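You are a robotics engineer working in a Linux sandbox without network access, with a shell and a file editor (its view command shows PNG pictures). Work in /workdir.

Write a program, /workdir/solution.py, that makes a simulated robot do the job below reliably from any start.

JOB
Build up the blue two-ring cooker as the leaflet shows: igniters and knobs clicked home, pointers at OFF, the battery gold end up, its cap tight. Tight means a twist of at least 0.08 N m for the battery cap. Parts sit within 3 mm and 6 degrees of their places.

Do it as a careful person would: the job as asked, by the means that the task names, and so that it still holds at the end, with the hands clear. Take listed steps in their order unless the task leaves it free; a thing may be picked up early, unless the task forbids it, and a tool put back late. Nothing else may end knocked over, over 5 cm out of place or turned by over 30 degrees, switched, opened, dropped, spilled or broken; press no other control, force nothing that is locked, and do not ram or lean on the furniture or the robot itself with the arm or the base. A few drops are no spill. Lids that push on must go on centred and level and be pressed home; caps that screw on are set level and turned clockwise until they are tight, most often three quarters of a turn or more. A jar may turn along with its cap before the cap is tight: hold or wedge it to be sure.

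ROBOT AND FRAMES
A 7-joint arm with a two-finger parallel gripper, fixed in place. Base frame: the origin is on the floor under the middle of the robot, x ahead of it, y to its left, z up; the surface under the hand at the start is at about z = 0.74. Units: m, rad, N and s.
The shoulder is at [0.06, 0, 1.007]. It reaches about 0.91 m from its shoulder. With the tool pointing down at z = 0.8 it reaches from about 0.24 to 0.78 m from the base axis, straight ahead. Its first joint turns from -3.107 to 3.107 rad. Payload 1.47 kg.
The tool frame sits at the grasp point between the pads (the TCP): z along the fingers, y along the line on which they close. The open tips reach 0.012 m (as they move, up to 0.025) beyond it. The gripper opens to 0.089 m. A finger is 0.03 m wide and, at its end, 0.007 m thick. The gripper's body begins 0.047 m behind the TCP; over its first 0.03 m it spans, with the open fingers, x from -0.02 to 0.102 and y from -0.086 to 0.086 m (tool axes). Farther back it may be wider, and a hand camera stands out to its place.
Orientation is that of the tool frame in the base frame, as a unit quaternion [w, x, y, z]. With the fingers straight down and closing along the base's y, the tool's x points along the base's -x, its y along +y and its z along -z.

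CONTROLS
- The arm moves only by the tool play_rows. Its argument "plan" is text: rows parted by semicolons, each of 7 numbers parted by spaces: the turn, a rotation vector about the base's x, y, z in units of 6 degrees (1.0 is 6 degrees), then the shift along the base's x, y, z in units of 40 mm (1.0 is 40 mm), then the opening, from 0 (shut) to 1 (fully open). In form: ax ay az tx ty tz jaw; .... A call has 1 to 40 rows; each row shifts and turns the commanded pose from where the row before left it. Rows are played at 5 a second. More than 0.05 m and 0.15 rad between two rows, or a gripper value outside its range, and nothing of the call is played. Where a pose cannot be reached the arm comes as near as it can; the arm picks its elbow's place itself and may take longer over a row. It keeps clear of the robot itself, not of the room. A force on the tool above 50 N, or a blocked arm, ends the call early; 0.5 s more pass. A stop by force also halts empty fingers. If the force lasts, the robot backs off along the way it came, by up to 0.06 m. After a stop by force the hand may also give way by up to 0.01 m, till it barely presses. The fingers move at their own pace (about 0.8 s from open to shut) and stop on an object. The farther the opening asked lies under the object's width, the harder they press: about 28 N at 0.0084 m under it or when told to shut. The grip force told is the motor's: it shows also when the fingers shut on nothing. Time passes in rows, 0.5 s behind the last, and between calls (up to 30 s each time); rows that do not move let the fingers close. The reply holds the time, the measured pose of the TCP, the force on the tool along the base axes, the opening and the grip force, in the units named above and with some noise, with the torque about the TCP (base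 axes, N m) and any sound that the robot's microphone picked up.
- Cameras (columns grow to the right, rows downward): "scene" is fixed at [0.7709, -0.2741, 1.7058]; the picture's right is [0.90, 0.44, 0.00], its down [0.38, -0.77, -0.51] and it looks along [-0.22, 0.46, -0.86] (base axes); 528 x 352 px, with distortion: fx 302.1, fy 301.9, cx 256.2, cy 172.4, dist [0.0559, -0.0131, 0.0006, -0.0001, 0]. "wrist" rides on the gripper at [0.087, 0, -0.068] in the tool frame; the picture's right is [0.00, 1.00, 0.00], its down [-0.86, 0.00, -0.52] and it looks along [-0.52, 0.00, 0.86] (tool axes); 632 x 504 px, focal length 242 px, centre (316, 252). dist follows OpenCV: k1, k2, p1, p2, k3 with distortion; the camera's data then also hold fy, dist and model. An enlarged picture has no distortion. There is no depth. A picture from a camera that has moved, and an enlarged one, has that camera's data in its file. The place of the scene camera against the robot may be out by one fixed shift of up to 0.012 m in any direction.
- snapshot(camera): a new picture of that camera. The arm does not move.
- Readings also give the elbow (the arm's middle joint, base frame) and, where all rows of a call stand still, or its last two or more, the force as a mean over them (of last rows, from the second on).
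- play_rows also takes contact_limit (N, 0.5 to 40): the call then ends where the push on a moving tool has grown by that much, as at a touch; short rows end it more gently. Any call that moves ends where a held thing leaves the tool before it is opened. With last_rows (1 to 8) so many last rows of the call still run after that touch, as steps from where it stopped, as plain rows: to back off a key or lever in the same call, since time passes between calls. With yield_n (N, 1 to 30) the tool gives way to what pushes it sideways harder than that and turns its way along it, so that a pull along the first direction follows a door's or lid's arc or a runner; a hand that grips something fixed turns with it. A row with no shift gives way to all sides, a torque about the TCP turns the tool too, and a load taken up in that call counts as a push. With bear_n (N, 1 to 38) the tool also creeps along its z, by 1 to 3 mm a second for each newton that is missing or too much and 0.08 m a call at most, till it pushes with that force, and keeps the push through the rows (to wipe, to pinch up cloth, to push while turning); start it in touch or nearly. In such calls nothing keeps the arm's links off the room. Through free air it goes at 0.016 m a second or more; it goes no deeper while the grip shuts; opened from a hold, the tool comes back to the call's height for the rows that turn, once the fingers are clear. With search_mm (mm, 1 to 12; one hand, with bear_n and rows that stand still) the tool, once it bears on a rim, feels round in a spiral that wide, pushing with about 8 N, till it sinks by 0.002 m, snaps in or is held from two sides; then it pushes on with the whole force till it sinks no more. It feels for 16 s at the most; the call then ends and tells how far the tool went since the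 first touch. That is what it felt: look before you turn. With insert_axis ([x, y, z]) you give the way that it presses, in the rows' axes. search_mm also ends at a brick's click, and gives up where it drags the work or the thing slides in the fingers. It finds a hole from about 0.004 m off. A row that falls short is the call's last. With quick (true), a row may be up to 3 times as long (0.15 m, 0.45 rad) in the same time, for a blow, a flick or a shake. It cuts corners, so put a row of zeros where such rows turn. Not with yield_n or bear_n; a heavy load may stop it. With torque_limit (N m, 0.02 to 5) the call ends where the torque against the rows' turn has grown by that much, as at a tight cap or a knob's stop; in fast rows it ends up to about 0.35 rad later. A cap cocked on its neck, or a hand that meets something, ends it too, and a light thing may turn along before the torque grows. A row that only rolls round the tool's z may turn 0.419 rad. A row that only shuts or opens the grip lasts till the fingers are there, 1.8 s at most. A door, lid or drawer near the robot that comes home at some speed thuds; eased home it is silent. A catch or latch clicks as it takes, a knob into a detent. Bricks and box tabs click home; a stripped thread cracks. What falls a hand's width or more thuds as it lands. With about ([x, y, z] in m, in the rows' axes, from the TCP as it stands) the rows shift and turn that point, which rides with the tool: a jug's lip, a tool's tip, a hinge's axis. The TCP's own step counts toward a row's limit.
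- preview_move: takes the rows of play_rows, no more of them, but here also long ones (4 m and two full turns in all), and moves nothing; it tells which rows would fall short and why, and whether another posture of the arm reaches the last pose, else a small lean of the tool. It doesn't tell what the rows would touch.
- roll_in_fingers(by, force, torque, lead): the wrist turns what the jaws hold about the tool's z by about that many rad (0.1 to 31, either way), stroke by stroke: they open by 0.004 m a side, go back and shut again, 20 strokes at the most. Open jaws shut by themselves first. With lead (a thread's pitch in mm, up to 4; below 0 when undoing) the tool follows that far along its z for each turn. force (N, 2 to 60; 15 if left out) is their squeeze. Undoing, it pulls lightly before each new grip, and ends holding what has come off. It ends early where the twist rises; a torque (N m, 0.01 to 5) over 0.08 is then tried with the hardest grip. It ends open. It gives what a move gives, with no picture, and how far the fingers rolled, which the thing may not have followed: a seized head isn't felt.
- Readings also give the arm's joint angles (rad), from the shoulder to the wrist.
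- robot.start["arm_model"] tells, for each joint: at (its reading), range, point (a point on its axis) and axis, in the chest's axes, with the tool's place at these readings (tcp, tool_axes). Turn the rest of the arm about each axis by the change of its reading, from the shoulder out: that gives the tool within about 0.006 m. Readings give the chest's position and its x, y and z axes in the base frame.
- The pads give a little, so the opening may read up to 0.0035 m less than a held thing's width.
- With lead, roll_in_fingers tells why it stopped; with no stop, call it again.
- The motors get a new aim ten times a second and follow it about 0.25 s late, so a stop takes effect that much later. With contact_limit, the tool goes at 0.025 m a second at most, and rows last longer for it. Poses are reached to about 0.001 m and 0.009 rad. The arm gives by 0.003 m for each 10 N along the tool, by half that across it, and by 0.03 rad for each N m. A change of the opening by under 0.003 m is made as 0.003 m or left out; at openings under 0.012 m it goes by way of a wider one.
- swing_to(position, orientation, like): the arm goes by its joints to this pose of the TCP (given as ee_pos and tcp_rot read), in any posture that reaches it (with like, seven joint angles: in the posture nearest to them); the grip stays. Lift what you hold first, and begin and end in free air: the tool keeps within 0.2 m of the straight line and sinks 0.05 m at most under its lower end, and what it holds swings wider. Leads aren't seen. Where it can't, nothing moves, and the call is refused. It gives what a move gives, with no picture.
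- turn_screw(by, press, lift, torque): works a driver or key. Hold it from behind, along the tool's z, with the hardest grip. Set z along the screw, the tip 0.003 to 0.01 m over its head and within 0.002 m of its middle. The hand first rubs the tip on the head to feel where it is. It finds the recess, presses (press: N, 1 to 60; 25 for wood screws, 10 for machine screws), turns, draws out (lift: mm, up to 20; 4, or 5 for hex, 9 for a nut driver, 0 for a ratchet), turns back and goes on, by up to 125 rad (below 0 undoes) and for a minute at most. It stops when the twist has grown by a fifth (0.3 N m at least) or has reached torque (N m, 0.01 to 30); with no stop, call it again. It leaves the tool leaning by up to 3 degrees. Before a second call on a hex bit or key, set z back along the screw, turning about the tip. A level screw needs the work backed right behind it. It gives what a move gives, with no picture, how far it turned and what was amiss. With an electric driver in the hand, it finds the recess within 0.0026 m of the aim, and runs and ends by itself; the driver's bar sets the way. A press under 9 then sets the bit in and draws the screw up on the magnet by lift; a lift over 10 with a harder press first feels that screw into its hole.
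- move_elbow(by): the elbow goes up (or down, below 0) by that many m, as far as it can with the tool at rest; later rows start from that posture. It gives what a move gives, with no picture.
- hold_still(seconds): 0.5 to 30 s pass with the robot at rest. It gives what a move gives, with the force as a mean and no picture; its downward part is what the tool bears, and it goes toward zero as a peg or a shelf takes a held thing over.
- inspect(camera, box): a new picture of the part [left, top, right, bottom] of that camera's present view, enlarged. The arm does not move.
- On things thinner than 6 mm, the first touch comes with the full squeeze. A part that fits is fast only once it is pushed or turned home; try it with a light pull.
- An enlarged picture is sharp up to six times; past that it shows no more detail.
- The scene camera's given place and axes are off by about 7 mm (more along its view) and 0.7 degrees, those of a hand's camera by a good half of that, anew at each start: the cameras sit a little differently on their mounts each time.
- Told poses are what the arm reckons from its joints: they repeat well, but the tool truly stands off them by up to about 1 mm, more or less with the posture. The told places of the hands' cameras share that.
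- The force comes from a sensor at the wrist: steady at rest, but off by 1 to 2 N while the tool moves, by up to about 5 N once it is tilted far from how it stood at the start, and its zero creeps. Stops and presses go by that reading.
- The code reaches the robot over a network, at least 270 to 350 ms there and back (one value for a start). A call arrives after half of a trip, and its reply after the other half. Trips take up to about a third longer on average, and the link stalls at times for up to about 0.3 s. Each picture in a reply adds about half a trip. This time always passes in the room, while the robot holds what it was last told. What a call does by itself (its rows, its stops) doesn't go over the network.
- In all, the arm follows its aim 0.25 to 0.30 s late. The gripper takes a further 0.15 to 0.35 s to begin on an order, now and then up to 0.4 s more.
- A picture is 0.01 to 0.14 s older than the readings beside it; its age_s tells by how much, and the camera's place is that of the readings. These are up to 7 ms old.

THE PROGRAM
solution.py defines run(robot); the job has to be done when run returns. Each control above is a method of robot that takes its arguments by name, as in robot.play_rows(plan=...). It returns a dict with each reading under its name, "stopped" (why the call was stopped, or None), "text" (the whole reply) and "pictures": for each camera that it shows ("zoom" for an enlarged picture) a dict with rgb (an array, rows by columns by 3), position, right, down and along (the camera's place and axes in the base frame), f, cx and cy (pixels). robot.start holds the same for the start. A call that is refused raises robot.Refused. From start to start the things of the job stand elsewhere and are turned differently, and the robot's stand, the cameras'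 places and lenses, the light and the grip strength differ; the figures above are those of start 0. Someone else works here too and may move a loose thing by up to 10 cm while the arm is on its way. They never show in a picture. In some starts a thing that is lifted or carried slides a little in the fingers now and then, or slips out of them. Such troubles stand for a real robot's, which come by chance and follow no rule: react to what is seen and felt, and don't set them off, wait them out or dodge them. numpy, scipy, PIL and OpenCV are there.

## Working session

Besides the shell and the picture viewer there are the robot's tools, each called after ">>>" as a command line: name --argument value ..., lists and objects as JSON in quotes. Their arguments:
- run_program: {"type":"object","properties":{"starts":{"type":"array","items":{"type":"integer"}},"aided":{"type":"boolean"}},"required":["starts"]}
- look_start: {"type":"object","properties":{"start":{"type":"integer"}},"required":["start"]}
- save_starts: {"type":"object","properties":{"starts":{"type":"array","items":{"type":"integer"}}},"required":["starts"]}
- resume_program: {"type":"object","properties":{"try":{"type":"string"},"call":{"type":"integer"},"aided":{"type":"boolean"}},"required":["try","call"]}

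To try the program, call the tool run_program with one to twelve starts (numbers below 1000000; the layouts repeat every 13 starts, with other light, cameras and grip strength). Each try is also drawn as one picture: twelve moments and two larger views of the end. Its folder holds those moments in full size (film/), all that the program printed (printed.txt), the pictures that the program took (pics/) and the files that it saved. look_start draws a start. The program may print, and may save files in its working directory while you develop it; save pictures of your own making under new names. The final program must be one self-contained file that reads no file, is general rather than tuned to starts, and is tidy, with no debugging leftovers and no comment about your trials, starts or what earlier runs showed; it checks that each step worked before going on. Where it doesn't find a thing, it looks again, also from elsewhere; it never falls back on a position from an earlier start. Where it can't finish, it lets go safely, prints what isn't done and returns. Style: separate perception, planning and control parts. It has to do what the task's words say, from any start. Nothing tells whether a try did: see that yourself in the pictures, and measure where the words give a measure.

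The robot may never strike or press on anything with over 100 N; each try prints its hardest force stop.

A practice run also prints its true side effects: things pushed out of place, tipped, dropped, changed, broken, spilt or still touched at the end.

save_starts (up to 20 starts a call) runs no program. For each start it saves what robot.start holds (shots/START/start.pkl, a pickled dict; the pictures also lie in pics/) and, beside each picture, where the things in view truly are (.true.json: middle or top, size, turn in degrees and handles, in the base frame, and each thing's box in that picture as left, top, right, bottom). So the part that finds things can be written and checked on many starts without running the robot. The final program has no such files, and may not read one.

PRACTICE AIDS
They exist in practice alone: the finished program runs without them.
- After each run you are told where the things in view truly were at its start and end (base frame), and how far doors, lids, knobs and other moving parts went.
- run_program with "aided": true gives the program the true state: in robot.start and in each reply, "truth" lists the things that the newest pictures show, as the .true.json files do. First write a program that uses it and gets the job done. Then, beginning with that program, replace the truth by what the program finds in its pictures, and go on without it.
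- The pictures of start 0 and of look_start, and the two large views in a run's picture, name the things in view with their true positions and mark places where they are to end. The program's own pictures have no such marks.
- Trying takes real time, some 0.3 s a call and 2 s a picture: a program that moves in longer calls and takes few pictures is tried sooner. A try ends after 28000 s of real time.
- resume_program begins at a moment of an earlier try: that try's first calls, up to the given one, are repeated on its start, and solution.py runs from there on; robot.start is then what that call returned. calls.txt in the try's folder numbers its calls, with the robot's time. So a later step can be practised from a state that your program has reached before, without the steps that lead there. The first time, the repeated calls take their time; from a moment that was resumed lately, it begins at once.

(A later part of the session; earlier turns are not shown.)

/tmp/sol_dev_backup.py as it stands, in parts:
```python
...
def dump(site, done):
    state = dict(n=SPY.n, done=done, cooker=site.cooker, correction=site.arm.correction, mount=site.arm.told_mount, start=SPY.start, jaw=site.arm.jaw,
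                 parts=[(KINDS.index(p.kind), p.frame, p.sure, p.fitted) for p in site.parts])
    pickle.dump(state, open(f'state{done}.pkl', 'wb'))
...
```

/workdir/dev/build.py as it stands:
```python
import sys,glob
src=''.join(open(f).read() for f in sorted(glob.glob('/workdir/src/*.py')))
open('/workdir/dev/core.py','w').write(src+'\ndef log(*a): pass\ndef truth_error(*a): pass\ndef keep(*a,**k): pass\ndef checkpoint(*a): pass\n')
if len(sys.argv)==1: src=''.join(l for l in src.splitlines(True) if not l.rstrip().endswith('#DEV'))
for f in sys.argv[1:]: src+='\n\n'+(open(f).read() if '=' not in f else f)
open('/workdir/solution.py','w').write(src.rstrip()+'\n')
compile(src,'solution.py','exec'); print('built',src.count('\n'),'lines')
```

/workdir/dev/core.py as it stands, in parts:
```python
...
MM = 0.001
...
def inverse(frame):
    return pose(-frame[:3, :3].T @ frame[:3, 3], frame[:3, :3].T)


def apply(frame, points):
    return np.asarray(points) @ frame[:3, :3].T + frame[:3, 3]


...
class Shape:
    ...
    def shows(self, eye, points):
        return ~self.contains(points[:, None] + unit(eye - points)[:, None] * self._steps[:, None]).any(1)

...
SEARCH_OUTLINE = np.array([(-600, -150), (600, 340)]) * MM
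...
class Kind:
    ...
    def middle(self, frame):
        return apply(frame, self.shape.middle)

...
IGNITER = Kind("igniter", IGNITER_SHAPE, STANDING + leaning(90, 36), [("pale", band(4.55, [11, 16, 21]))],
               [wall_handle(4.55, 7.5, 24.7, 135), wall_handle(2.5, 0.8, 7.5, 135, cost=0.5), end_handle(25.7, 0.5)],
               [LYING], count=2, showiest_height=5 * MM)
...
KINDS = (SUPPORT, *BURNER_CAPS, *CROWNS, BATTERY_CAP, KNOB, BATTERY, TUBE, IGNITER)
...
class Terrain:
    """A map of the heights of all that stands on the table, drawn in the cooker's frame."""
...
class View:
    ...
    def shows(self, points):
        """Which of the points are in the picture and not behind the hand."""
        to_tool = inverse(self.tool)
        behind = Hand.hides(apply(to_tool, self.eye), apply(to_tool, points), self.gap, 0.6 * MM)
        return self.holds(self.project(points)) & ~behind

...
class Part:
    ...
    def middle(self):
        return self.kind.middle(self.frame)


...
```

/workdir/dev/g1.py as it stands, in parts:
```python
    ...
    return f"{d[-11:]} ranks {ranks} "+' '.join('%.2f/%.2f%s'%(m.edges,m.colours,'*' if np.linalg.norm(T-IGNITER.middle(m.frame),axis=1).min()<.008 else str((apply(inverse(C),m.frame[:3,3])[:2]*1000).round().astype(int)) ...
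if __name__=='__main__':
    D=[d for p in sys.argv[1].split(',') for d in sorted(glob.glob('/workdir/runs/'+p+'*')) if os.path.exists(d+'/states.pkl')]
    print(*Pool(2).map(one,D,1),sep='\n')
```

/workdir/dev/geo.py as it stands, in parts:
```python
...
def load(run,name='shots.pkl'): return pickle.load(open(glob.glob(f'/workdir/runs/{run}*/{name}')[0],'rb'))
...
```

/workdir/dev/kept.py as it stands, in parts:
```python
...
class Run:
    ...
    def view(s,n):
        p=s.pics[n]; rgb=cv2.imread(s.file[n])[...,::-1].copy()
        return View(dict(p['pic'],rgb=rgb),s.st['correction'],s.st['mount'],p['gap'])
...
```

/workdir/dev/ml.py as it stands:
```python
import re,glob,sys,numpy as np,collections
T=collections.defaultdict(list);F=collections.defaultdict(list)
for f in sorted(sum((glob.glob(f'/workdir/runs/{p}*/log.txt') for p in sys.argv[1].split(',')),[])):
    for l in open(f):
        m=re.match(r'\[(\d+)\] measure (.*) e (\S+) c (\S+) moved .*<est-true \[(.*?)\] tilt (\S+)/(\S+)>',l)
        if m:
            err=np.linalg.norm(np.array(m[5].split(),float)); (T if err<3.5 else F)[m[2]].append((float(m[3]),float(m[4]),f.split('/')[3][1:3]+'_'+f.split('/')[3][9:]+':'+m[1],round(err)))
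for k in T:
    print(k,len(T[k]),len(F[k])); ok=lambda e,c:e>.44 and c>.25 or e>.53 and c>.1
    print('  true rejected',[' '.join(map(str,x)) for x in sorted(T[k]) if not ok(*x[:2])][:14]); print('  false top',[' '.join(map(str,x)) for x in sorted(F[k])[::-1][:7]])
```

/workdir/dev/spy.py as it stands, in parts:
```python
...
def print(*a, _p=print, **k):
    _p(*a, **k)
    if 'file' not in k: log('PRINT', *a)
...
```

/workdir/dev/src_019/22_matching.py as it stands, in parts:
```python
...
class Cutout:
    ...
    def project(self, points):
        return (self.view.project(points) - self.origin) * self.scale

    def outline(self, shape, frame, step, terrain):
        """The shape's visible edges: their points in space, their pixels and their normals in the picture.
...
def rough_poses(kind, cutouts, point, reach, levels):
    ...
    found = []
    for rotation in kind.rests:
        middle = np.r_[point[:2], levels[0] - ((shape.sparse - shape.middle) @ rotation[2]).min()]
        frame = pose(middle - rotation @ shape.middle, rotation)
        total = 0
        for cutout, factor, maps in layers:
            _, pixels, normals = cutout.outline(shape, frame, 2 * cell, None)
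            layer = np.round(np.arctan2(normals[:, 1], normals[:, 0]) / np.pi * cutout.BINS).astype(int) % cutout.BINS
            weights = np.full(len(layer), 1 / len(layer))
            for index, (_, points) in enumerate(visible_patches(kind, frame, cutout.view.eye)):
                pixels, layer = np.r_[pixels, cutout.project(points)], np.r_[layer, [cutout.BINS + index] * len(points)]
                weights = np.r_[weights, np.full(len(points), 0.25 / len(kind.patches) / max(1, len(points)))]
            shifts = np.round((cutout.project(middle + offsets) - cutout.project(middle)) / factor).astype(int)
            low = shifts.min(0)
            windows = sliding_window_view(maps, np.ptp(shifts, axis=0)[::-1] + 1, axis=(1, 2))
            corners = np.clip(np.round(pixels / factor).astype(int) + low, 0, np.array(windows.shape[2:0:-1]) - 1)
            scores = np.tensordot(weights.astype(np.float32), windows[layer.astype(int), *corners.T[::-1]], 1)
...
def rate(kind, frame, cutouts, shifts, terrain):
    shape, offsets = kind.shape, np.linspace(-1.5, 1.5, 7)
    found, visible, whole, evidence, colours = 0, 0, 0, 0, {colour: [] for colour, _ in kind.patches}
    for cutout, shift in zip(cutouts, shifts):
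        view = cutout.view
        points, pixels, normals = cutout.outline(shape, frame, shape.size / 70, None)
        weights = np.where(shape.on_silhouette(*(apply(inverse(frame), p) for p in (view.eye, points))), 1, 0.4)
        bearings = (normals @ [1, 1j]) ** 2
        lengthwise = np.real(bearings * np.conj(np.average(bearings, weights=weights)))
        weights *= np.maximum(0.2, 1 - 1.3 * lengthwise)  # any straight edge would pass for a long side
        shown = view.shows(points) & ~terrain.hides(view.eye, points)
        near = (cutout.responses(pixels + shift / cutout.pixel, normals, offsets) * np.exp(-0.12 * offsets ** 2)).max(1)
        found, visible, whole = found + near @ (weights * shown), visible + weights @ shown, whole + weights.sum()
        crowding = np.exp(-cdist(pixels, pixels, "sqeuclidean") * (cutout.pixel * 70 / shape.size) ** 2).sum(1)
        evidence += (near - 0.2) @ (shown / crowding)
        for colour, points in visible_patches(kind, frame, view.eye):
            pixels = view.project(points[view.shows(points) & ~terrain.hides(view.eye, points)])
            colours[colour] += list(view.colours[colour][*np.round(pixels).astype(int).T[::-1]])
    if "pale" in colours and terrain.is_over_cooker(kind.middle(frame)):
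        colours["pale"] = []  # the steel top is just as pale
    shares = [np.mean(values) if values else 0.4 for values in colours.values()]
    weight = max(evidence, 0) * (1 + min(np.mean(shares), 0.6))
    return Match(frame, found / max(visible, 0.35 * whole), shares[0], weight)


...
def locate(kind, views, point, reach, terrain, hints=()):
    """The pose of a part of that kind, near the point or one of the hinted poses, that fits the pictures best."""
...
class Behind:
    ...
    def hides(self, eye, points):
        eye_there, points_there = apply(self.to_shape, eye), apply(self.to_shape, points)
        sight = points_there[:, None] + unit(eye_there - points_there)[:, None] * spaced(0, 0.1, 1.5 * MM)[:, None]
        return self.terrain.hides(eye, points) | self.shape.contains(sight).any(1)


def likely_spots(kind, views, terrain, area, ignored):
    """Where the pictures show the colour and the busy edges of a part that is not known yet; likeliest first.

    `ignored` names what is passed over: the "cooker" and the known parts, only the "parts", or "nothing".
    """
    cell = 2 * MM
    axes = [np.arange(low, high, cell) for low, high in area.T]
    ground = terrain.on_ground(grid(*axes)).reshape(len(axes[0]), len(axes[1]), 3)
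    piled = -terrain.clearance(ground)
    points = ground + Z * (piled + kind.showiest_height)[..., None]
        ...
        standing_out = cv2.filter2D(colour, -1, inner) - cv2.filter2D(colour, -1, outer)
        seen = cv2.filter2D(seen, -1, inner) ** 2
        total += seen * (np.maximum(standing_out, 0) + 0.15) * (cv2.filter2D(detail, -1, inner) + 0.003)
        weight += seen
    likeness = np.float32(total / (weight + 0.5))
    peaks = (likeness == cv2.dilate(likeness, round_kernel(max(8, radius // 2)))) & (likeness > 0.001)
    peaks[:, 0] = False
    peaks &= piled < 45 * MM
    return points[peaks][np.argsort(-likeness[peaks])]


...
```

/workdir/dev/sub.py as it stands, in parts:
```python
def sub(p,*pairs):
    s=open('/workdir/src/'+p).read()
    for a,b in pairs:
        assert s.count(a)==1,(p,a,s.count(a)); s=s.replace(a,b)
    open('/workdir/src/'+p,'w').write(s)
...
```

```bash
cd /workdir/dev; export OMP_NUM_THREADS=1 OPENBLAS_NUM_THREADS=1; cat kept.py; python3 dev/build.py 2>/dev/null; cd ..; python3 dev/build.py; cd dev; python3 ml.py 017,018,019 | cut -c1-420; python3 w1.py | cut -c1-200
```

```text
import sys,time,pickle,glob,os; sys.path.insert(0,'/workdir/dev')
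from core import *
from mont import mont
np.set_printoptions(precision=1,suppress=True,linewidth=190)
class Run:
    def __init__(s,d):
        s.d=d; s.pics,s.kept=pickle.load(open(d+'/pics.pkl','rb'))
        s.st=pickle.load(open(sorted(glob.glob(d+'/state*.pkl'),key=os.path.getmtime)[-1],'rb'))
        if isinstance(s.st,list): s.states=s.st; s.st=s.st[-1]
        files=[f for f in sorted(glob.glob(d+'/pics/*.png'),key=lambda f:int(os.path.basename(f).split('_')[0])) if not os.path.basename(f).startswith('000_')]
        s.file=dict(zip(sorted(s.pics)[::-1],files[::-1]))
    def view(s,n):
        p=s.pics[n]; rgb=cv2.imread(s.file[n])[...,::-1].copy()
        return View(dict(p['pic'],rgb=rgb),s.st['correction'],s.st['mount'],p['gap'])
    def terrain(s,k,skip=None):
        return Terrain(s.st['cooker'],[(KINDS[i].shape,f) for i,f,h in k['parts'] if not h and f is not None and (skip is None or np.linalg.norm(f[:3,3]-skip[:3,3])>.004 or i!=k['kind'])])
    def err(s,n,kind,frame):
        names={'large crown': 'large burner crown', 'small crown': 'small burner crown', 'pan support': 'round pan support', 'battery': 'igniter battery', 'igniter': 'spark igniter', 'knob': 'control knob'}
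        near=[t for t in s.pics[n]['truth'] or [] if t['name']==names.get(kind.name,kind.name)]
        if not near: return ''
        m=apply(frame,Z*12.85*MM) if kind is IGNITER else kind.middle(frame); t=min(near,key=lambda t:np.linalg.norm(t['centre']-m))
        return f"{(m-t['centre'])*1000} t{angle_between(frame[:3,2],Z)/DEG:.0f}/{t.get('tilt')}"
def draw(view,shape,frame,im=None,col=(0,255,0)):
    if im is None: im=np.ascontiguousarray(view.rgb[...,::-1])
    p,_=shape.outline(apply(inverse(frame),view.eye),shape.size/90)
    for q in view.project(apply(frame,p)): cv2.circle(im,(int(round(q[0])),int(round(q[1]))),1,col,-1)
    return im
built 2151 lines
igniter 300 75
  true rejected ['0.48 0.23 19_63:421 1', '0.51 0.04 19_60:106 1']
  false top ['0.41 0.57 17_37:208 380', '0.4 0.58 17_37:214 380', '0.4 0.55 17_37:229 379', '0.3 0.4 19_60:376 247', '0.27 0.35 19_63:211 386', '0.26 0.0 19_58:129 160', '0.25 0.4 19_63:282 220']
mixing tube 210 20
  true rejected ['0.26 0.96 18_39:398 2']
  false top ['0.4 0.0 18_46:394 120', '0.34 0.0 18_46:494 105', '0.33 0.03 18_39:376 184', '0.32 0.0 18_47:377 127', '0.26 0.0 18_48:299 379', '0.26 0.0 18_46:355 163', '0.25 0.0 18_47:338 194']
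large crown 115 37
  true rejected ['0.2 0.4 19_63:1050 3']
  false top ['0.32 0.4 19_53:626 85', '0.28 0.45 18_40:394 11', '0.27 0.4 19_53:620 138', '0.26 0.4 19_55:466 54', '0.22 0.4 19_53:807 210', '0.2 0.5 19_63:1120 509', '0.2 0.4 19_63:1114 103']
small crown 123 13
  true rejected []
  false top ['0.33 0.4 19_63:885 184', '0.33 0.24 18_43:467 384', '0.21 0.4 19_53:875 71', '0.21 0.4 19_53:869 71', '0.16 0.49 18_43:473 271', '0.15 0.29 19_63:897 154', '0.12 0.57 18_43:563 399']
large burner cap 151 5
  true rejected []
  false top ['0.73 0.41 17_32:716 5', '0.72 0.91 17_32:402 5', '0.65 0.68 17_32:372 6', '0.06 0.18 17_26:432 59', '0.05 0.07 17_26:425 60']
small burner cap 167 2
  true rejected []
  false top ['0.01 0.0 19_60:901 76', '0.01 0.0 19_60:894 77']
pan support 274 6
  true rejected []
  false top ['0.47 0.4 18_45:669 44', '0.37 0.4 18_45:662 49', '0.07 0.15 18_39:905 57', '0.06 0.08 18_39:898 57', '0.05 0.06 19_59:905 78', '0.04 0.03 19_59:911 80']
battery 106 5
  true rejected []
  false top ['0.37 0.4 19_54:870 11', '0.25 0.0 19_54:1052 97', '0.24 0.22 18_39:503 356', '0.19 0.23 18_39:1074 342', '0.16 0.0 19_54:877 61']
battery cap 101 2
  true rejected []
  false top ['0.04 0.0 17_27:587 89', '0.03 0.0 17_27:580 102']
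knob 294 35
  true rejected ['0.17 0.9 19_54:1386 2']
  false top ['0.43 0.8 19_56:877 15', '0.37 0.06 19_54:1452 277', '0.31 0.83 19_54:1358 248', '0.24 0.66 19_56:871 4', '0.24 0.09 19_54:1564 91', '0.22 0.67 19_54:1365 203', '0.22 0.62 19_54:1124 4']
017_start26 dot [235. 225. 225.] [0.04 0.  ] ign [228. 223. 222.] [0.02 0.  ] board [212. 192. 157.] [0.09 0.18] | ign-dot [-0.02  0.  ] board-dot [0.05 0.18] pale 1.00
017_start27 dot [213. 200. 200.] [ 0.06 -0.  ] ign [189. 168. 173.] [ 0.11 -0.02] board [153. 128. 103.] [0.16 0.19] | ign-dot [ 0.05 -0.02] board-dot [0.1  0.19] pale 1.00
017_start28 dot [231. 224. 219.] [0.03 0.02] ign [219. 212. 211.] [0.03 0.  ] board [165. 124.  99.] [0.25 0.19] | ign-dot [ 0.   -0.02] board-dot [0.22 0.17] pale 1.00
017_start29 dot [241. 207. 189.] [0.14 0.09] ign [252. 229. 209.] [0.09 0.08] board [254. 218. 178.] [0.14 0.18] | ign-dot [-0.05 -0.  ] board-dot [0.  0.1] pale 0.95
017_start30 dot [191. 185. 190.] [ 0.03 -0.03] ign [176. 166. 162.] [0.05 0.02] board [159. 135. 112.] [0.14 0.16] | ign-dot [0.02 0.05] board-dot [0.11 0.19] pale 1.00
017_start31 dot [201. 188. 188.] [0.06 0.  ] ign [180. 162. 153.] [0.1  0.05] board [132. 102.  86.] [0.22 0.14] | ign-dot [0.03 0.04] board-dot [0.16 0.14] pale 1.00
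017_start32 dot [232. 225. 222.] [0.03 0.01] ign [219. 211. 210.] [0.03 0.  ] board [214. 201. 188.] [0.06 0.06] | ign-dot [ 0.   -0.01] board-dot [0.03 0.05] pale 0.96
017_start33 dot [183. 181. 194.] [ 0.01 -0.06] ign [173. 175. 181.] [-0.01 -0.03] board [122. 102.  86.] [0.16 0.13] | ign-dot [-0.02  0.03] board-dot [0.15 0.19] pale 1.00
017_start35 dot [207. 201. 205.] [ 0.03 -0.02] ign [177. 173. 187.] [ 0.02 -0.07] board [142. 122. 104.] [0.13 0.14] | ign-dot [-0.01 -0.05] board-dot [0.1  0.15] pale 1.00
017_start36 dot [212. 194. 190.] [0.08 0.02] ign [188. 169. 164.] [0.09 0.03] board [130.  96.  83.] [0.26 0.12] | ign-dot [0.02 0.01] board-dot [0.18 0.1 ] pale 1.00
017_start37 dot [254. 245. 237.] [0.03 0.03] ign [220. 200. 184.] [0.09 0.07] board [201. 186. 172.] [0.07 0.07] | ign-dot [0.06 0.04] board-dot [0.03 0.04] pale 1.00
017_start38 dot [191. 177. 171.] [0.07 0.03] ign [169. 165. 164.] [0.02 0.01] board [116.  92.  74.] [0.19 0.18] | ign-dot [-0.05 -0.03] board-dot [0.12 0.15] pale 1.00
018_start39 dot [214. 199. 196.] [0.06 0.02] ign [180. 170. 168.] [0.05 0.01] board [166. 132. 102.] [0.2  0.22] | ign-dot [-0.01 -0.  ] board-dot [0.14 0.2 ] pale 0.86
018_start40 dot [205. 199. 199.] [0.03 0.  ] ign [191. 184. 181.] [0.03 0.02] board [153. 127. 105.] [0.16 0.16] | ign-dot [0.01 0.02] board-dot [0.14 0.16] pale 1.00
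018_start41 dot [227. 221. 222.] [ 0.02 -0.  ] ign [219. 208. 205.] [0.04 0.01] board [154. 117.  96.] [0.24 0.16] | ign-dot [0.02 0.02] board-dot [0.22 0.17] pale 1.00
018_start43 dot [204. 196. 199.] [ 0.04 -0.01] ign [183. 173. 178.] [ 0.05 -0.02] board [168. 143. 120.] [0.15 0.15] | ign-dot [ 0.01 -0.01] board-dot [0.11 0.16] pale 1.00
018_start45 dot [217. 209. 216.] [ 0.03 -0.03] ign [205. 197. 184.] [0.04 0.06] board [206. 191. 174.] [0.07 0.08] | ign-dot [0.   0.09] board-dot [0.04 0.11] pale 0.80
018_start46 dot [213. 201. 202.] [ 0.05 -0.  ] ign [198. 186. 187.] [ 0.06 -0.  ] board [156. 123. 103.] [0.2  0.15] | ign-dot [0. 0.] board-dot [0.15 0.15] pale 1.00
018_start47 dot [228. 215. 208.] [0.05 0.03] ign [231. 218. 209.] [0.05 0.04] board [223. 202. 173.] [0.09 0.14] | ign-dot [0.   0.01] board-dot [0.04 0.11] pale 1.00
018_start48 dot [168. 182. 193.] [-0.07 -0.05] ign [164. 177. 188.] [-0.07 -0.05] board [153. 157. 147.] [-0.02  0.06] | ign-dot [ 0. -0.] board-dot [0.05 0.11] pale 1.00
018_start49 dot [195. 190. 188.] [0.02 0.01] ign [185. 178. 176.] [0.03 0.01] board [132. 106.  87.] [0.19 0.16] | ign-dot [0.01 0.  ] board-dot [0.16 0.16] pale 1.00
018_start50 dot [241. 226. 220.] [0.06 0.03] ign [233. 214. 205.] [0.07 0.04] board [224. 203. 181.] [0.09 0.1 ] | ign-dot [0.02 0.01] board-dot [0.03 0.08] pale 1.00
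018_start51 dot [176. 166. 167.] [ 0.05 -0.  ] ign [133. 138. 147.] [-0.03 -0.06] board [105.  86.  72.] [0.16 0.15] | ign-dot [-0.08 -0.06] board-dot [0.11 0.15] pale 1.00
019_start52 dot [236. 226. 226.] [0.04 0.  ] ign [193. 176. 162.] [0.08 0.07] board [177. 145. 114.] [0.18 0.21] | ign-dot [0.04 0.07] board-dot [0.14 0.21] pale 1.00
019_start53 dot [185. 177. 184.] [ 0.04 -0.03] ign [171. 166. 169.] [ 0.03 -0.02] board [130. 107.  90.] [0.17 0.15] | ign-dot [-0.01  0.01] board-dot [0.13 0.18] pale 1.00
019_start54 dot [237. 223. 220.] [0.05 0.01] ign [209. 192. 189.] [0.07 0.01] board [126.  94.  78.] [0.24 0.16] | ign-dot [0.02 0.  ] board-dot [0.19 0.14] pale 1.00
019_start55 dot [211. 207. 211.] [ 0.02 -0.02] ign [200. 203. 211.] [-0.01 -0.04] board [189. 179. 166.] [0.05 0.07] | ign-dot [-0.03 -0.02] board-dot [0.03 0.09] pale 1.00
019_start56 dot [220. 209. 206.] [0.05 0.01] ign [206. 194. 187.] [0.06 0.03] board [186. 158. 128.] [0.14 0.19] | ign-dot [0.01 0.02] board-dot [0.1  0.17] pale 1.00
019_start57 dot [252. 242. 244.] [ 0.03 -0.01] ign [228. 204. 193.] [0.1  0.05] board [184. 144. 115.] [0.22 0.19] | ign-dot [0.07 0.05] board-dot [0.18 0.2 ] pale 1.00
019_start58 dot [234. 225. 228.] [ 0.03 -0.01] ign [225. 212. 215.] [ 0.05 -0.01] board [245. 231. 214.] [0.05 0.07] | ign-dot [0.02 0.  ] board-dot [0.02 0.08] pale 0.83
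019_start59 dot [218. 215. 213.] [0.01 0.01] ign [211. 208. 207.] [0.01 0.01] board [158. 130. 105.] [0.17 0.18] | ign-dot [-0. -0.] board-dot [0.16 0.17] pale 1.00
019_start60 dot [226. 224. 219.] [0.01 0.02] ign [208. 205. 193.] [0.01 0.05] board [186. 176. 156.] [0.05 0.11] | ign-dot [0.   0.03] board-dot [0.04 0.09] pale 1.00
019_start61 dot [200. 196. 190.] [0.02 0.03] ign [188. 183. 169.] [0.02 0.07] board [154. 134. 108.] [0.12 0.19] | ign-dot [0.01 0.04] board-dot [0.1  0.16] pale 1.00
019_start62 dot [221. 217. 215.] [0.02 0.01] ign [199. 191. 183.] [0.04 0.04] board [160. 130. 100.] [0.19 0.22] | ign-dot [0.02 0.03] board-dot [0.17 0.21] pale 1.00
019_start63 dot [240. 212. 205.] [0.11 0.03] ign [214. 194. 193.] [0.09 0.  ] board [211. 178. 156.] [0.15 0.12] | ign-dot [-0.02 -0.03] board-dot [0.04 0.09] pale 0.81
```

```bash
cd /workdir/dev; cat raw.py; head -40 ../runs/019_start63/log.txt | cut -c1-200; grep -n "igniter" ../runs/019_start60/log.txt | head -20 | cut -c1-200; python3 raw.py 019_start63:421 019_start60:106 017_start37:208 019_start60:376
```

```text
"""raw.py RUN:n ...: the pictures without marks"""
from kept import *
ims=[];L=[];RS={}
for a in sys.argv[1:]:
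    r,n=a.split(':'); R=RS.setdefault(r,None) or Run('/workdir/runs/'+r); RS[r]=R
    m=max(m for m in R.pics if m<=int(n)); ims.append(np.ascontiguousarray(R.view(m).rgb[...,::-1])); L.append(r[-2:]+':%d'%m)
mont(ims,min(3,len(ims)),'/workdir/dev/a.png',.62,L)
[1] swing
[34] calibrated 11 34 [ 1.1 -3.9 -0.7] [ 422.4 -169.5  804.5]
[64] ===== 0 left igniter clock 121.3
[70] measure igniter e 0.55 c 0.65 moved [-0.9 -0.7  1.1] <est-true [0.5 0.2 0.7] tilt 90/90>
[70] move seat cost 3.9 w 9 tilt 52
[75] hover e 0.51 shift [ 0.4  0.  -0. ] <est-true [0.9 0.2 0.7] tilt 90/90>
[78] at grasp [ 0.   0.3 -0.2] [-0.2 -0.1  0.1]
[79] gripped gap 8.8 of 9.1 [-0.1 -0.1  0.3]
[82] DROP row 9 of 22 [128.6  38.9  61.1]
[83] PRINT left igniter: dropped for practice
[88] swing
[97] search igniter ['0.38/0.40', '0.30/0.40', '0.22/0.40', '0.18/0.40', '0.17/0.40'] <est-true [0.2 0.9 0.1] tilt 90/90>
[103] measure igniter e 0.53 c 0.40 moved [-0.1 -0.  -0.2] <est-true [ 0.1  0.9 -0.1] tilt 90/90>
[109] measure igniter e 0.53 c 0.40 moved [-0.   0.2 -0.2] <est-true [ 0.1  1.1 -0.3] tilt 90/90>
[109] move rest cost 4.6 w 9 tilt 0
[113] hover e 0.56 shift [-0.2 -0.2 -0. ] <est-true [-0.1  0.9 -0.3] tilt 90/90>
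[116] at grasp [-0.3  0.1 -0.3] [-0.2  0.   0.1]
[117] gripped gap 8.8 of 9.1 [-0.2  0.   0. ]
[122] hold e 0.57 shift [-0.2 -0.4 -0.3] turn [0.  0.4 0.2] <est-true [0.3 0.2 0.8] tilt 89/90>
[126] set down [ 0.1 -0.4 -0.1] [-0.1  0.3  0.6]
[134] measure igniter e 0.57 c 0.40 moved [-0.7  1.5  0. ] <est-true [ 0.6  0.7 -0.1] tilt 90/90>
[134] move seat cost 1.9 w 9 tilt 67
[138] hover e 0.60 shift [-0.3 -0.5 -0. ] <est-true [ 0.4  0.2 -0.1] tilt 90/90>
[141] at grasp [-0.2  1.  -0.1] [ 0.1 -0.1 -0.1]
[142] gripped gap 8.8 of 9.1 [-0.1 -0.1  0. ]
[147] hold e 0.37 shift [-0.3 -0.4 -0.4] turn [ 0.4 -0.6 -0.1] <est-true [0.7 0.5 0.6] tilt 1/1>
[147] fixture [-0.8  0.2  0. ]
[152] lowered [ 0.1 -0.2  6.5] lift 0.0 [-0.2 -0.2  0.2]
[155]    pushed [-1.7 -0.3  7. ] 0.0
[156] eased in [ 0.3 -0.2  6.5] [-0.1 -0.2  0.2]
[157] STOP play_rows stopped in row 2: it sank and bears again, or is held from two sides; the commanded pose is now the measured one
[157]    felt stopped in row 2: it sank and bears again, or is held from two sides; the commanded pose is now the measured one [ 0.  -0.3  0.8] ['chest axes: [[1.0, 0.0, 0.0], [0.0, 1.0, 0.0], [0.0, 0
[157] felt in [ 0.2 -1.1  1.2] [ 0.  -0.3  0.8]
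[165] measure igniter e 0.62 c 0.40 moved [0.1 0.9 0.1] <est-true [0.5 0.7 0. ] tilt 0/0>
[165] misfit 0.9 1.6 0.4 [-1.  -0.   1.6]
[171] press touch True [ 0.4  0.7 -4. ] [-0.2  0.1  0.3]
[175] SOUND snap
[175]    pushed [-5.4  0.9 15.9] 1.2
[176] pressed [ 0.7  0.3 -5.1] [-0.1 -0.1  0.5] 1
[183] measure igniter e 0.64 c 0.40 moved [-0.  -0.5 -1.1] <est-true [0.5 0.2 0.9] tilt 0/0>
3:[65] ===== 0 left igniter clock 119.4
4:[71] measure igniter e 0.54 c 0.82 moved [ 0.3 -0.4 -1.3] <est-true [ 0.7 -0.  -0.2] tilt 90/90>
10:[83] PRINT left igniter: dropped for practice
11:[94] search igniter ['0.48/0.40', '0.26/0.30', '0.20/0.40', '0.20/0.40', '0.19/0.36'] <est-true [-103.   145.3   45.7] tilt 7/90>
12:[100] measure igniter e 0.03 c 0.40 moved [-2.  -1.1  0.1] <est-true [-105.2  143.9   45.9] tilt 16/90>
13:[106] measure igniter e 0.51 c 0.04 moved [ 0.1 -0.2  0.6] <est-true [ 0.4 -0.1 -0.5] tilt 90/90>
14:[112] measure igniter e 0.18 c 0.40 moved [ 0.1  5.2 -5.1] <est-true [41.3 92.4 44.9] tilt 82/90>
15:[112] search igniter ['0.20/0.40', '0.23/0.22', '0.30/0.00', '0.15/0.51', '0.16/0.40'] <est-true [116.8 -65.1  47. ] tilt 91/90>
16:[118] measure igniter e 0.19 c 0.40 moved [-1.4  0.1  3.2] <est-true [117.7 -67.4  49.7] tilt 73/90>
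17:[154] search igniter ['0.31/0.66', '0.27/0.40', '0.20/0.45', '0.21/0.40', '0.17/0.80'] <est-true [-285.3  152.2   -8.7] tilt 100/90>
18:[160] measure igniter e 0.09 c 0.00 moved [-0.3  0.5 -1.6] <est-true [-285.6  152.7  -10.2] tilt 107/90>
19:[166] measure igniter e 0.21 c 0.40 moved [-0.5 -0.2 -1.3] <est-true [154.7 199.5  43.9] tilt 82/90>
20:[172] measure igniter e 0.20 c 0.04 moved [-2.   1.9  1.2] <est-true [  33.7 -195.3  -10.4] tilt 100/90>
21:[172] search igniter ['0.18/0.82', '0.22/0.40', '0.17/0.40', '0.30/0.00', '0.16/0.40'] <est-true [-95.5  24.9  -3.8] tilt 101/90>
22:[179] measure igniter e 0.18 c 0.84 moved [-0.1  0.7 -0.3] <est-true [-95.8  25.6  -3.9] tilt 109/90>
23:[185] measure igniter e 0.11 c 0.40 moved [-1.1  0.8 -0.9] <est-true [-10.2 215.7  55.6] tilt 86/90>
36:[263] measure igniter e 0.50 c 0.75 moved [ 0.4 -0.1  0.5] <est-true [0.3 0.  0.4] tilt 90/90>
40:[312] search igniter ['0.19/0.80', '0.22/0.34', '0.20/0.40', '0.19/0.39', '0.17/0.39'] <est-true [ 295.1 -229.8  -11.1] tilt 92/90>
41:[318] measure igniter e 0.17 c 0.30 moved [ 1.  -3.6 -2.9] <est-true [ 296.3 -233.5  -14.4] tilt 80/90>
42:[324] measure igniter e 0.11 c 0.08 moved [-1.3  0.5 -2.3] <est-true [  17.7 -164.7   -4. ] tilt 107/90>
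```

View /workdir/dev/a.png

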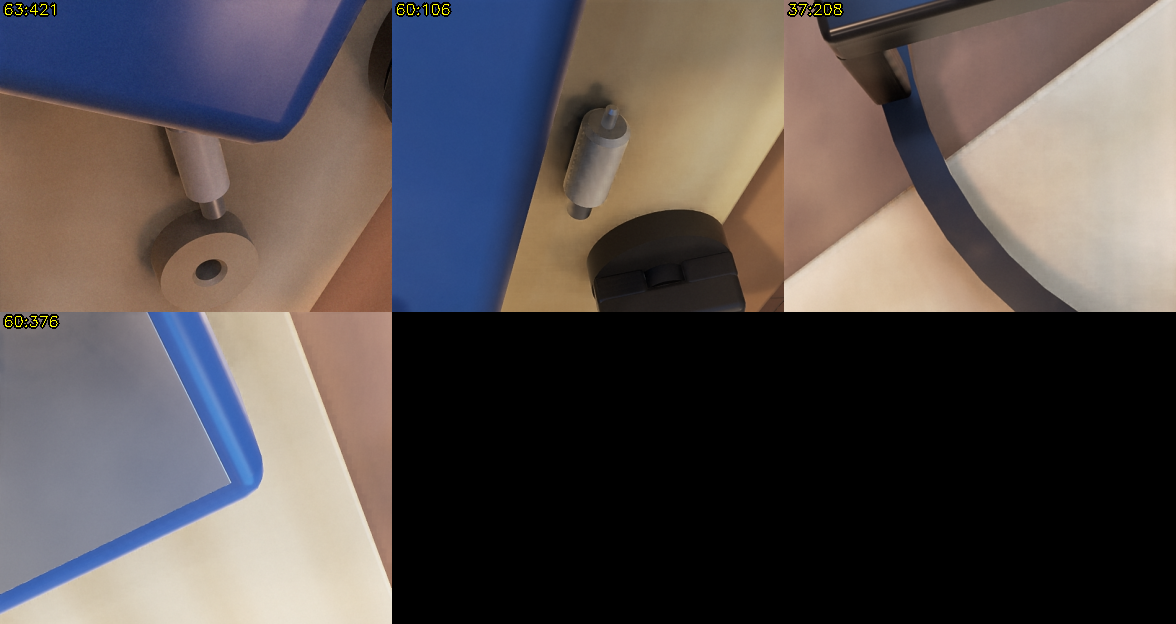

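```bash
cd /workdir/dev; export OMP_NUM_THREADS=1 OPENBLAS_NUM_THREADS=1
cat > /tmp/e1.py <<'E'
from sub import *
sub('22_matching.py',
("""        points, pixels, normals = cutout.outline(shape, frame, shape.size / 70, None)
        weights = np.where(""","""        points, pixels, normals = cutout.outline(shape, frame, shape.size / 70, None)
        if len(points) == 0:
            continue
        weights = np.where("""),
("found / max(visible, 0.35 * whole)","found / max(visible, 0.35 * whole, 1e-6)"),
("weights = np.full(len(layer), 1 / len(layer))","weights = np.full(len(layer), 1 / max(1, len(layer)))"),
("""    return points[peaks][np.argsort(-likeness[peaks])]
""","""    order = np.argsort(-likeness[peaks])
    return points[peaks][order], likeness[peaks][order]
"""),
("""likely_spots(kind, views, terrain, area, ignored)
             if all""","""likely_spots(kind, views, terrain, area, ignored)[0]
             if all"""))
E
cat sub.py; cp /tmp/e1.py e_tmp.py; python3 e_tmp.py; cd ..; python3 dev/build.py; cd dev
cat > g2.py <<'E'
"""Igniter candidates in the surveys: likeness and match of the top spots -> /tmp/g2.pkl"""
from kept import *
from multiprocessing import Pool
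def one(d):
  try:
    R=Run(d); s0=R.states[0]; ns=[n for n in sorted(R.pics) if n<=s0['n']][-10:]; V=[R.view(n) for n in ns]; C=R.st['cooker']
    T=np.unique(np.round([t['centre'] for n in ns for t in R.pics[n]['truth'] if t['name']=='spark igniter'],3),axis=0)
    terr=Terrain(C,[(KINDS[k].shape,f) for k,f,m,_ in s0['parts'] if not m and KINDS[k] is not IGNITER]); out=[]
    spots,like=likely_spots(IGNITER,V,terr,SEARCH_OUTLINE,'cooker')
    for spot,l in list(zip(spots,like))[:8]:
        good = [view for view in V if view.shows(spot[None])[0] and not terr.hides(view.eye, spot[None])[0]]
        good.sort(key=lambda view: np.abs(view.project(spot) / view.size - 0.5).max())
        if not good: continue
        m=locate(IGNITER,good[:2],spot,6*MM+.3*IGNITER.shape.height,terr)
        out.append((l,m.edges,m.colours,np.linalg.norm((T-spot)[:,:2],axis=1).min()*1000,np.linalg.norm(T-IGNITER.middle(m.frame),axis=1).min()*1000,*(apply(inverse(C),spot)[:2]*1000),len(good),np.linalg.norm((IGNITER.middle(m.frame)-spot)[:2])*1000))
    return d[-11:],np.array(out)
  except Exception as e: return d[-11:],repr(e)
if __name__=='__main__':
    D=[d for p in sys.argv[1].split(',') for d in sorted(glob.glob('/workdir/runs/'+p+'*')) if os.path.exists(d+'/states.pkl')]
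    pickle.dump(Pool(2).map(one,D,1),open('/tmp/g2.pkl','wb'))
E
time python3 g2.py 014,015,016,017,018,019
```

```text
def sub(p,*pairs):
    s=open('/workdir/src/'+p).read()
    for a,b in pairs:
        assert s.count(a)==1,(p,a,s.count(a)); s=s.replace(a,b)
    open('/workdir/src/'+p,'w').write(s)
def between(p,a,b,new):
    s=open('/workdir/src/'+p).read(); i=s.index(a); j=s.index(b,i) if b else len(s)
    open('/workdir/src/'+p,'w').write(s[:i]+new+s[j:])
built 2154 lines
real	1m32.019s
user	3m0.052s
sys	0m1.612s
```

```bash
cd /workdir/dev; cat > g3.py <<'E'
import pickle,numpy as np
D=[(n,a) for n,a in pickle.load(open('/tmp/g2.pkl','rb')) if not isinstance(a,str)]
print(len(D))
def ok(f,show=False):
    bad=0; marg=[]
    for n,a in D:
        s=f(a); t=a[:,4]<8; o=np.argsort(-s)
        if t.sum()<2: 
            if show: print(n,'only',t.sum(),'matched')
            continue
        m=np.sort(s[t])[-2]/max(s[~t].max() if (~t).any() else 1e-9,1e-9); marg.append(m); bad+=m<1
    return bad,np.sort(marg)[:6].round(2)
sc=lambda a:a[:,1]*(.5+np.minimum(a[:,2],.6))
print(ok(sc,True))
for p in (.1,.2,.3,.5,1): print(p,ok(lambda a:sc(a)*a[:,0]**p),ok(lambda a:a[:,1]*a[:,0]**p))
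print(ok(lambda a:a[:,0]))
for n,a in D:
    s=sc(a); t=a[:,4]<8
    if t.sum()<2 or np.sort(s[t])[-2]<1.15*s[~t].max():
        print(n,int(n.split('start')[1])%13)
        for r in a[:6]: print('    l %.4f e %.2f c %.2f spot %.0f match %.0f at %.0f %.0f views %d moved %.0f'%tuple(r))
E
python3 g3.py
```

```text
52
(np.int64(4), array([0.84, 0.84, 0.91, 0.96, 1.03, 1.05]))
0.1 (np.int64(2), array([0.88, 0.91, 1.05, 1.05, 1.05, 1.09])) (np.int64(2), array([0.75, 0.96, 1.05, 1.05, 1.05, 1.08]))
0.2 (np.int64(2), array([0.92, 0.99, 1.08, 1.13, 1.15, 1.2 ])) (np.int64(1), array([0.81, 1.06, 1.08, 1.15, 1.16, 1.2 ]))
0.3 (np.int64(1), array([0.95, 1.07, 1.11, 1.17, 1.26, 1.34])) (np.int64(1), array([0.87, 1.11, 1.17, 1.24, 1.26, 1.32]))
0.5 (np.int64(0), array([1.03, 1.17, 1.25, 1.26, 1.4 , 1.42])) (np.int64(0), array([1.02, 1.17, 1.31, 1.32, 1.4 , 1.42]))
1 (np.int64(0), array([1.06, 1.34, 1.48, 1.52, 1.55, 1.55])) (np.int64(0), array([1.3 , 1.34, 1.34, 1.46, 1.51, 1.52]))
(np.int64(7), array([0.73, 0.86, 0.88, 0.96, 0.98, 0.98]))
/014_start0 0
    l 0.0583 e 0.28 c 0.62 spot 6 match 1 at -234 -20 views 4 moved 6
    l 0.0528 e 0.38 c 0.82 spot 7 match 3 at 256 -90 views 3 moved 4
    l 0.0256 e 0.20 c 1.00 spot 267 match 275 at -464 -146 views 1 moved 8
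    l 0.0184 e 0.26 c 0.85 spot 186 match 187 at -362 -148 views 1 moved 11
    l 0.0183 e 0.06 c 0.60 spot 237 match 242 at -384 168 views 1 moved 12
    l 0.0151 e 0.00 c 0.40 spot 163 match 153 at 426 -86 views 1 moved 11
/014_start8 8
    l 0.0850 e 0.39 c 1.00 spot 1 match 3 at -222 -132 views 2 moved 2
    l 0.0487 e 0.33 c 0.68 spot 8 match 2 at 234 -30 views 3 moved 6
    l 0.0246 e 0.00 c 0.40 spot 241 match 250 at -464 -144 views 1 moved 10
    l 0.0239 e 0.00 c 0.40 spot 317 match 311 at -416 120 views 2 moved 7
    l 0.0173 e 0.18 c 0.95 spot 197 match 208 at -30 -92 views 3 moved 11
    l 0.0164 e 0.13 c 0.91 spot 206 match 198 at 426 -86 views 1 moved 8
016_start13 0
    l 0.0615 e 0.30 c 0.64 spot 6 match 1 at -234 -20 views 4 moved 6
    l 0.0520 e 0.38 c 0.82 spot 4 match 3 at 258 -92 views 3 moved 1
    l 0.0249 e 0.28 c 0.74 spot 395 match 403 at -600 134 views 1 moved 8
    l 0.0185 e 0.20 c 0.88 spot 185 match 186 at -362 -146 views 1 moved 14
    l 0.0158 e 0.01 c 0.21 spot 321 match 332 at -384 270 views 1 moved 18
    l 0.0132 e 0.28 c 0.05 spot 263 match 264 at -314 236 views 2 moved 11
017_start30 4
    l 0.0588 e 0.37 c 0.82 spot 1 match 2 at -200 -58 views 2 moved 3
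    l 0.0507 e 0.23 c 0.74 spot 7 match 1 at 190 -32 views 2 moved 6
    l 0.0223 e 0.20 c 0.72 spot 271 match 270 at 302 222 views 2 moved 6
    l 0.0201 e 0.00 c 0.40 spot 240 match 230 at 424 -86 views 1 moved 10
    l 0.0185 e 0.26 c 0.14 spot 310 match 309 at -424 158 views 2 moved 9
    l 0.0151 e 0.00 c 0.40 spot 332 match 319 at 424 212 views 2 moved 20
017_start37 11
    l 0.0480 e 0.32 c 0.70 spot 7 match 2 at -196 -44 views 3 moved 5
    l 0.0455 e 0.25 c 0.41 spot 188 match 189 at 394 -144 views 2 moved 5
    l 0.0446 e 0.38 c 0.72 spot 2 match 4 at 248 -24 views 4 moved 2
    l 0.0189 e 0.34 c 0.67 spot 256 match 254 at 316 220 views 2 moved 3
    l 0.0168 e 0.22 c 0.27 spot 177 match 182 at -54 -146 views 2 moved 4
    l 0.0167 e 0.18 c 0.32 spot 103 match 103 at -172 -146 views 2 moved 6
018_start39 0
    l 0.0603 e 0.25 c 0.60 spot 7 match 2 at -234 -20 views 4 moved 6
    l 0.0574 e 0.39 c 0.81 spot 3 match 2 at 258 -92 views 3 moved 2
    l 0.0277 e 0.37 c 0.40 spot 263 match 270 at -462 -144 views 1 moved 23
    l 0.0228 e 0.03 c 0.36 spot 235 match 240 at -384 168 views 1 moved 10
    l 0.0217 e 0.12 c 0.04 spot 146 match 146 at -92 -48 views 2 moved 9
    l 0.0205 e 0.17 c 0.05 spot 182 match 187 at -56 -50 views 2 moved 19
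018_start43 4
    l 0.0542 e 0.39 c 0.84 spot 2 match 3 at -202 -56 views 2 moved 2
    l 0.0526 e 0.33 c 0.67 spot 4 match 1 at 192 -30 views 2 moved 3
    l 0.0338 e 0.18 c 0.93 spot 302 match 302 at -488 -148 views 1 moved 4
    l 0.0278 e 0.29 c 0.80 spot 270 match 269 at 304 220 views 2 moved 3
    l 0.0232 e 0.23 c 0.38 spot 250 match 247 at -422 58 views 2 moved 3
    l 0.0172 e 0.24 c 0.99 spot 240 match 229 at 424 -88 views 1 moved 11
018_start48 9
    l 0.0558 e 0.42 c 1.00 spot 4 match 2 at -192 -110 views 2 moved 5
    l 0.0461 e 0.28 c 0.72 spot 4 match 1 at 208 -72 views 3 moved 4
    l 0.0352 e 0.28 c 0.91 spot 478 match 485 at -600 132 views 1 moved 7
    l 0.0283 e 0.21 c 0.40 spot 361 match 360 at 266 288 views 2 moved 14
    l 0.0214 e 0.09 c 0.27 spot 416 match 424 at -384 256 views 1 moved 18
    l 0.0184 e 0.20 c 0.44 spot 346 match 343 at -398 164 views 1 moved 4
019_start56 4
    l 0.0529 e 0.38 c 0.77 spot 1 match 2 at -200 -56 views 2 moved 2
    l 0.0464 e 0.28 c 0.65 spot 6 match 3 at 190 -30 views 2 moved 4
    l 0.0240 e 0.06 c 0.40 spot 188 match 198 at 368 -92 views 1 moved 14
    l 0.0199 e 0.16 c 1.00 spot 326 match 312 at 424 206 views 2 moved 17
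    l 0.0159 e 0.02 c 0.40 spot 238 match 230 at 422 -90 views 1 moved 9
    l 0.0124 e 0.25 c 0.63 spot 125 match 124 at 88 -92 views 2 moved 6
019_start58 6
    l 0.0487 e 0.31 c 0.57 spot 1 match 3 at -272 -54 views 3 moved 4
    l 0.0411 e 0.17 c 0.87 spot 170 match 165 at -416 -144 views 1 moved 6
    l 0.0371 e 0.20 c 0.75 spot 99 match 101 at -300 -148 views 3 moved 2
    l 0.0362 e 0.29 c 0.30 spot 5 match 3 at 260 -20 views 4 moved 2
    l 0.0254 e 0.23 c 0.74 spot 212 match 209 at -82 -146 views 1 moved 4
    l 0.0242 e 0.25 c 0.90 spot 165 match 164 at 414 -90 views 2 moved 4
019_start63 11
    l 0.0507 e 0.34 c 0.83 spot 1 match 3 at 248 -24 views 4 moved 3
    l 0.0294 e 0.20 c 0.20 spot 190 match 190 at 394 -146 views 2 moved 3
    l 0.0287 e 0.27 c 0.30 spot 3 match 1 at -204 -48 views 3 moved 4
    l 0.0236 e 0.02 c 0.40 spot 171 match 175 at -36 -90 views 2 moved 7
    l 0.0222 e 0.00 c 0.40 spot 329 match 329 at -416 202 views 1 moved 6
    l 0.0198 e 0.19 c 0.85 spot 298 match 294 at 420 218 views 1 moved 4
```

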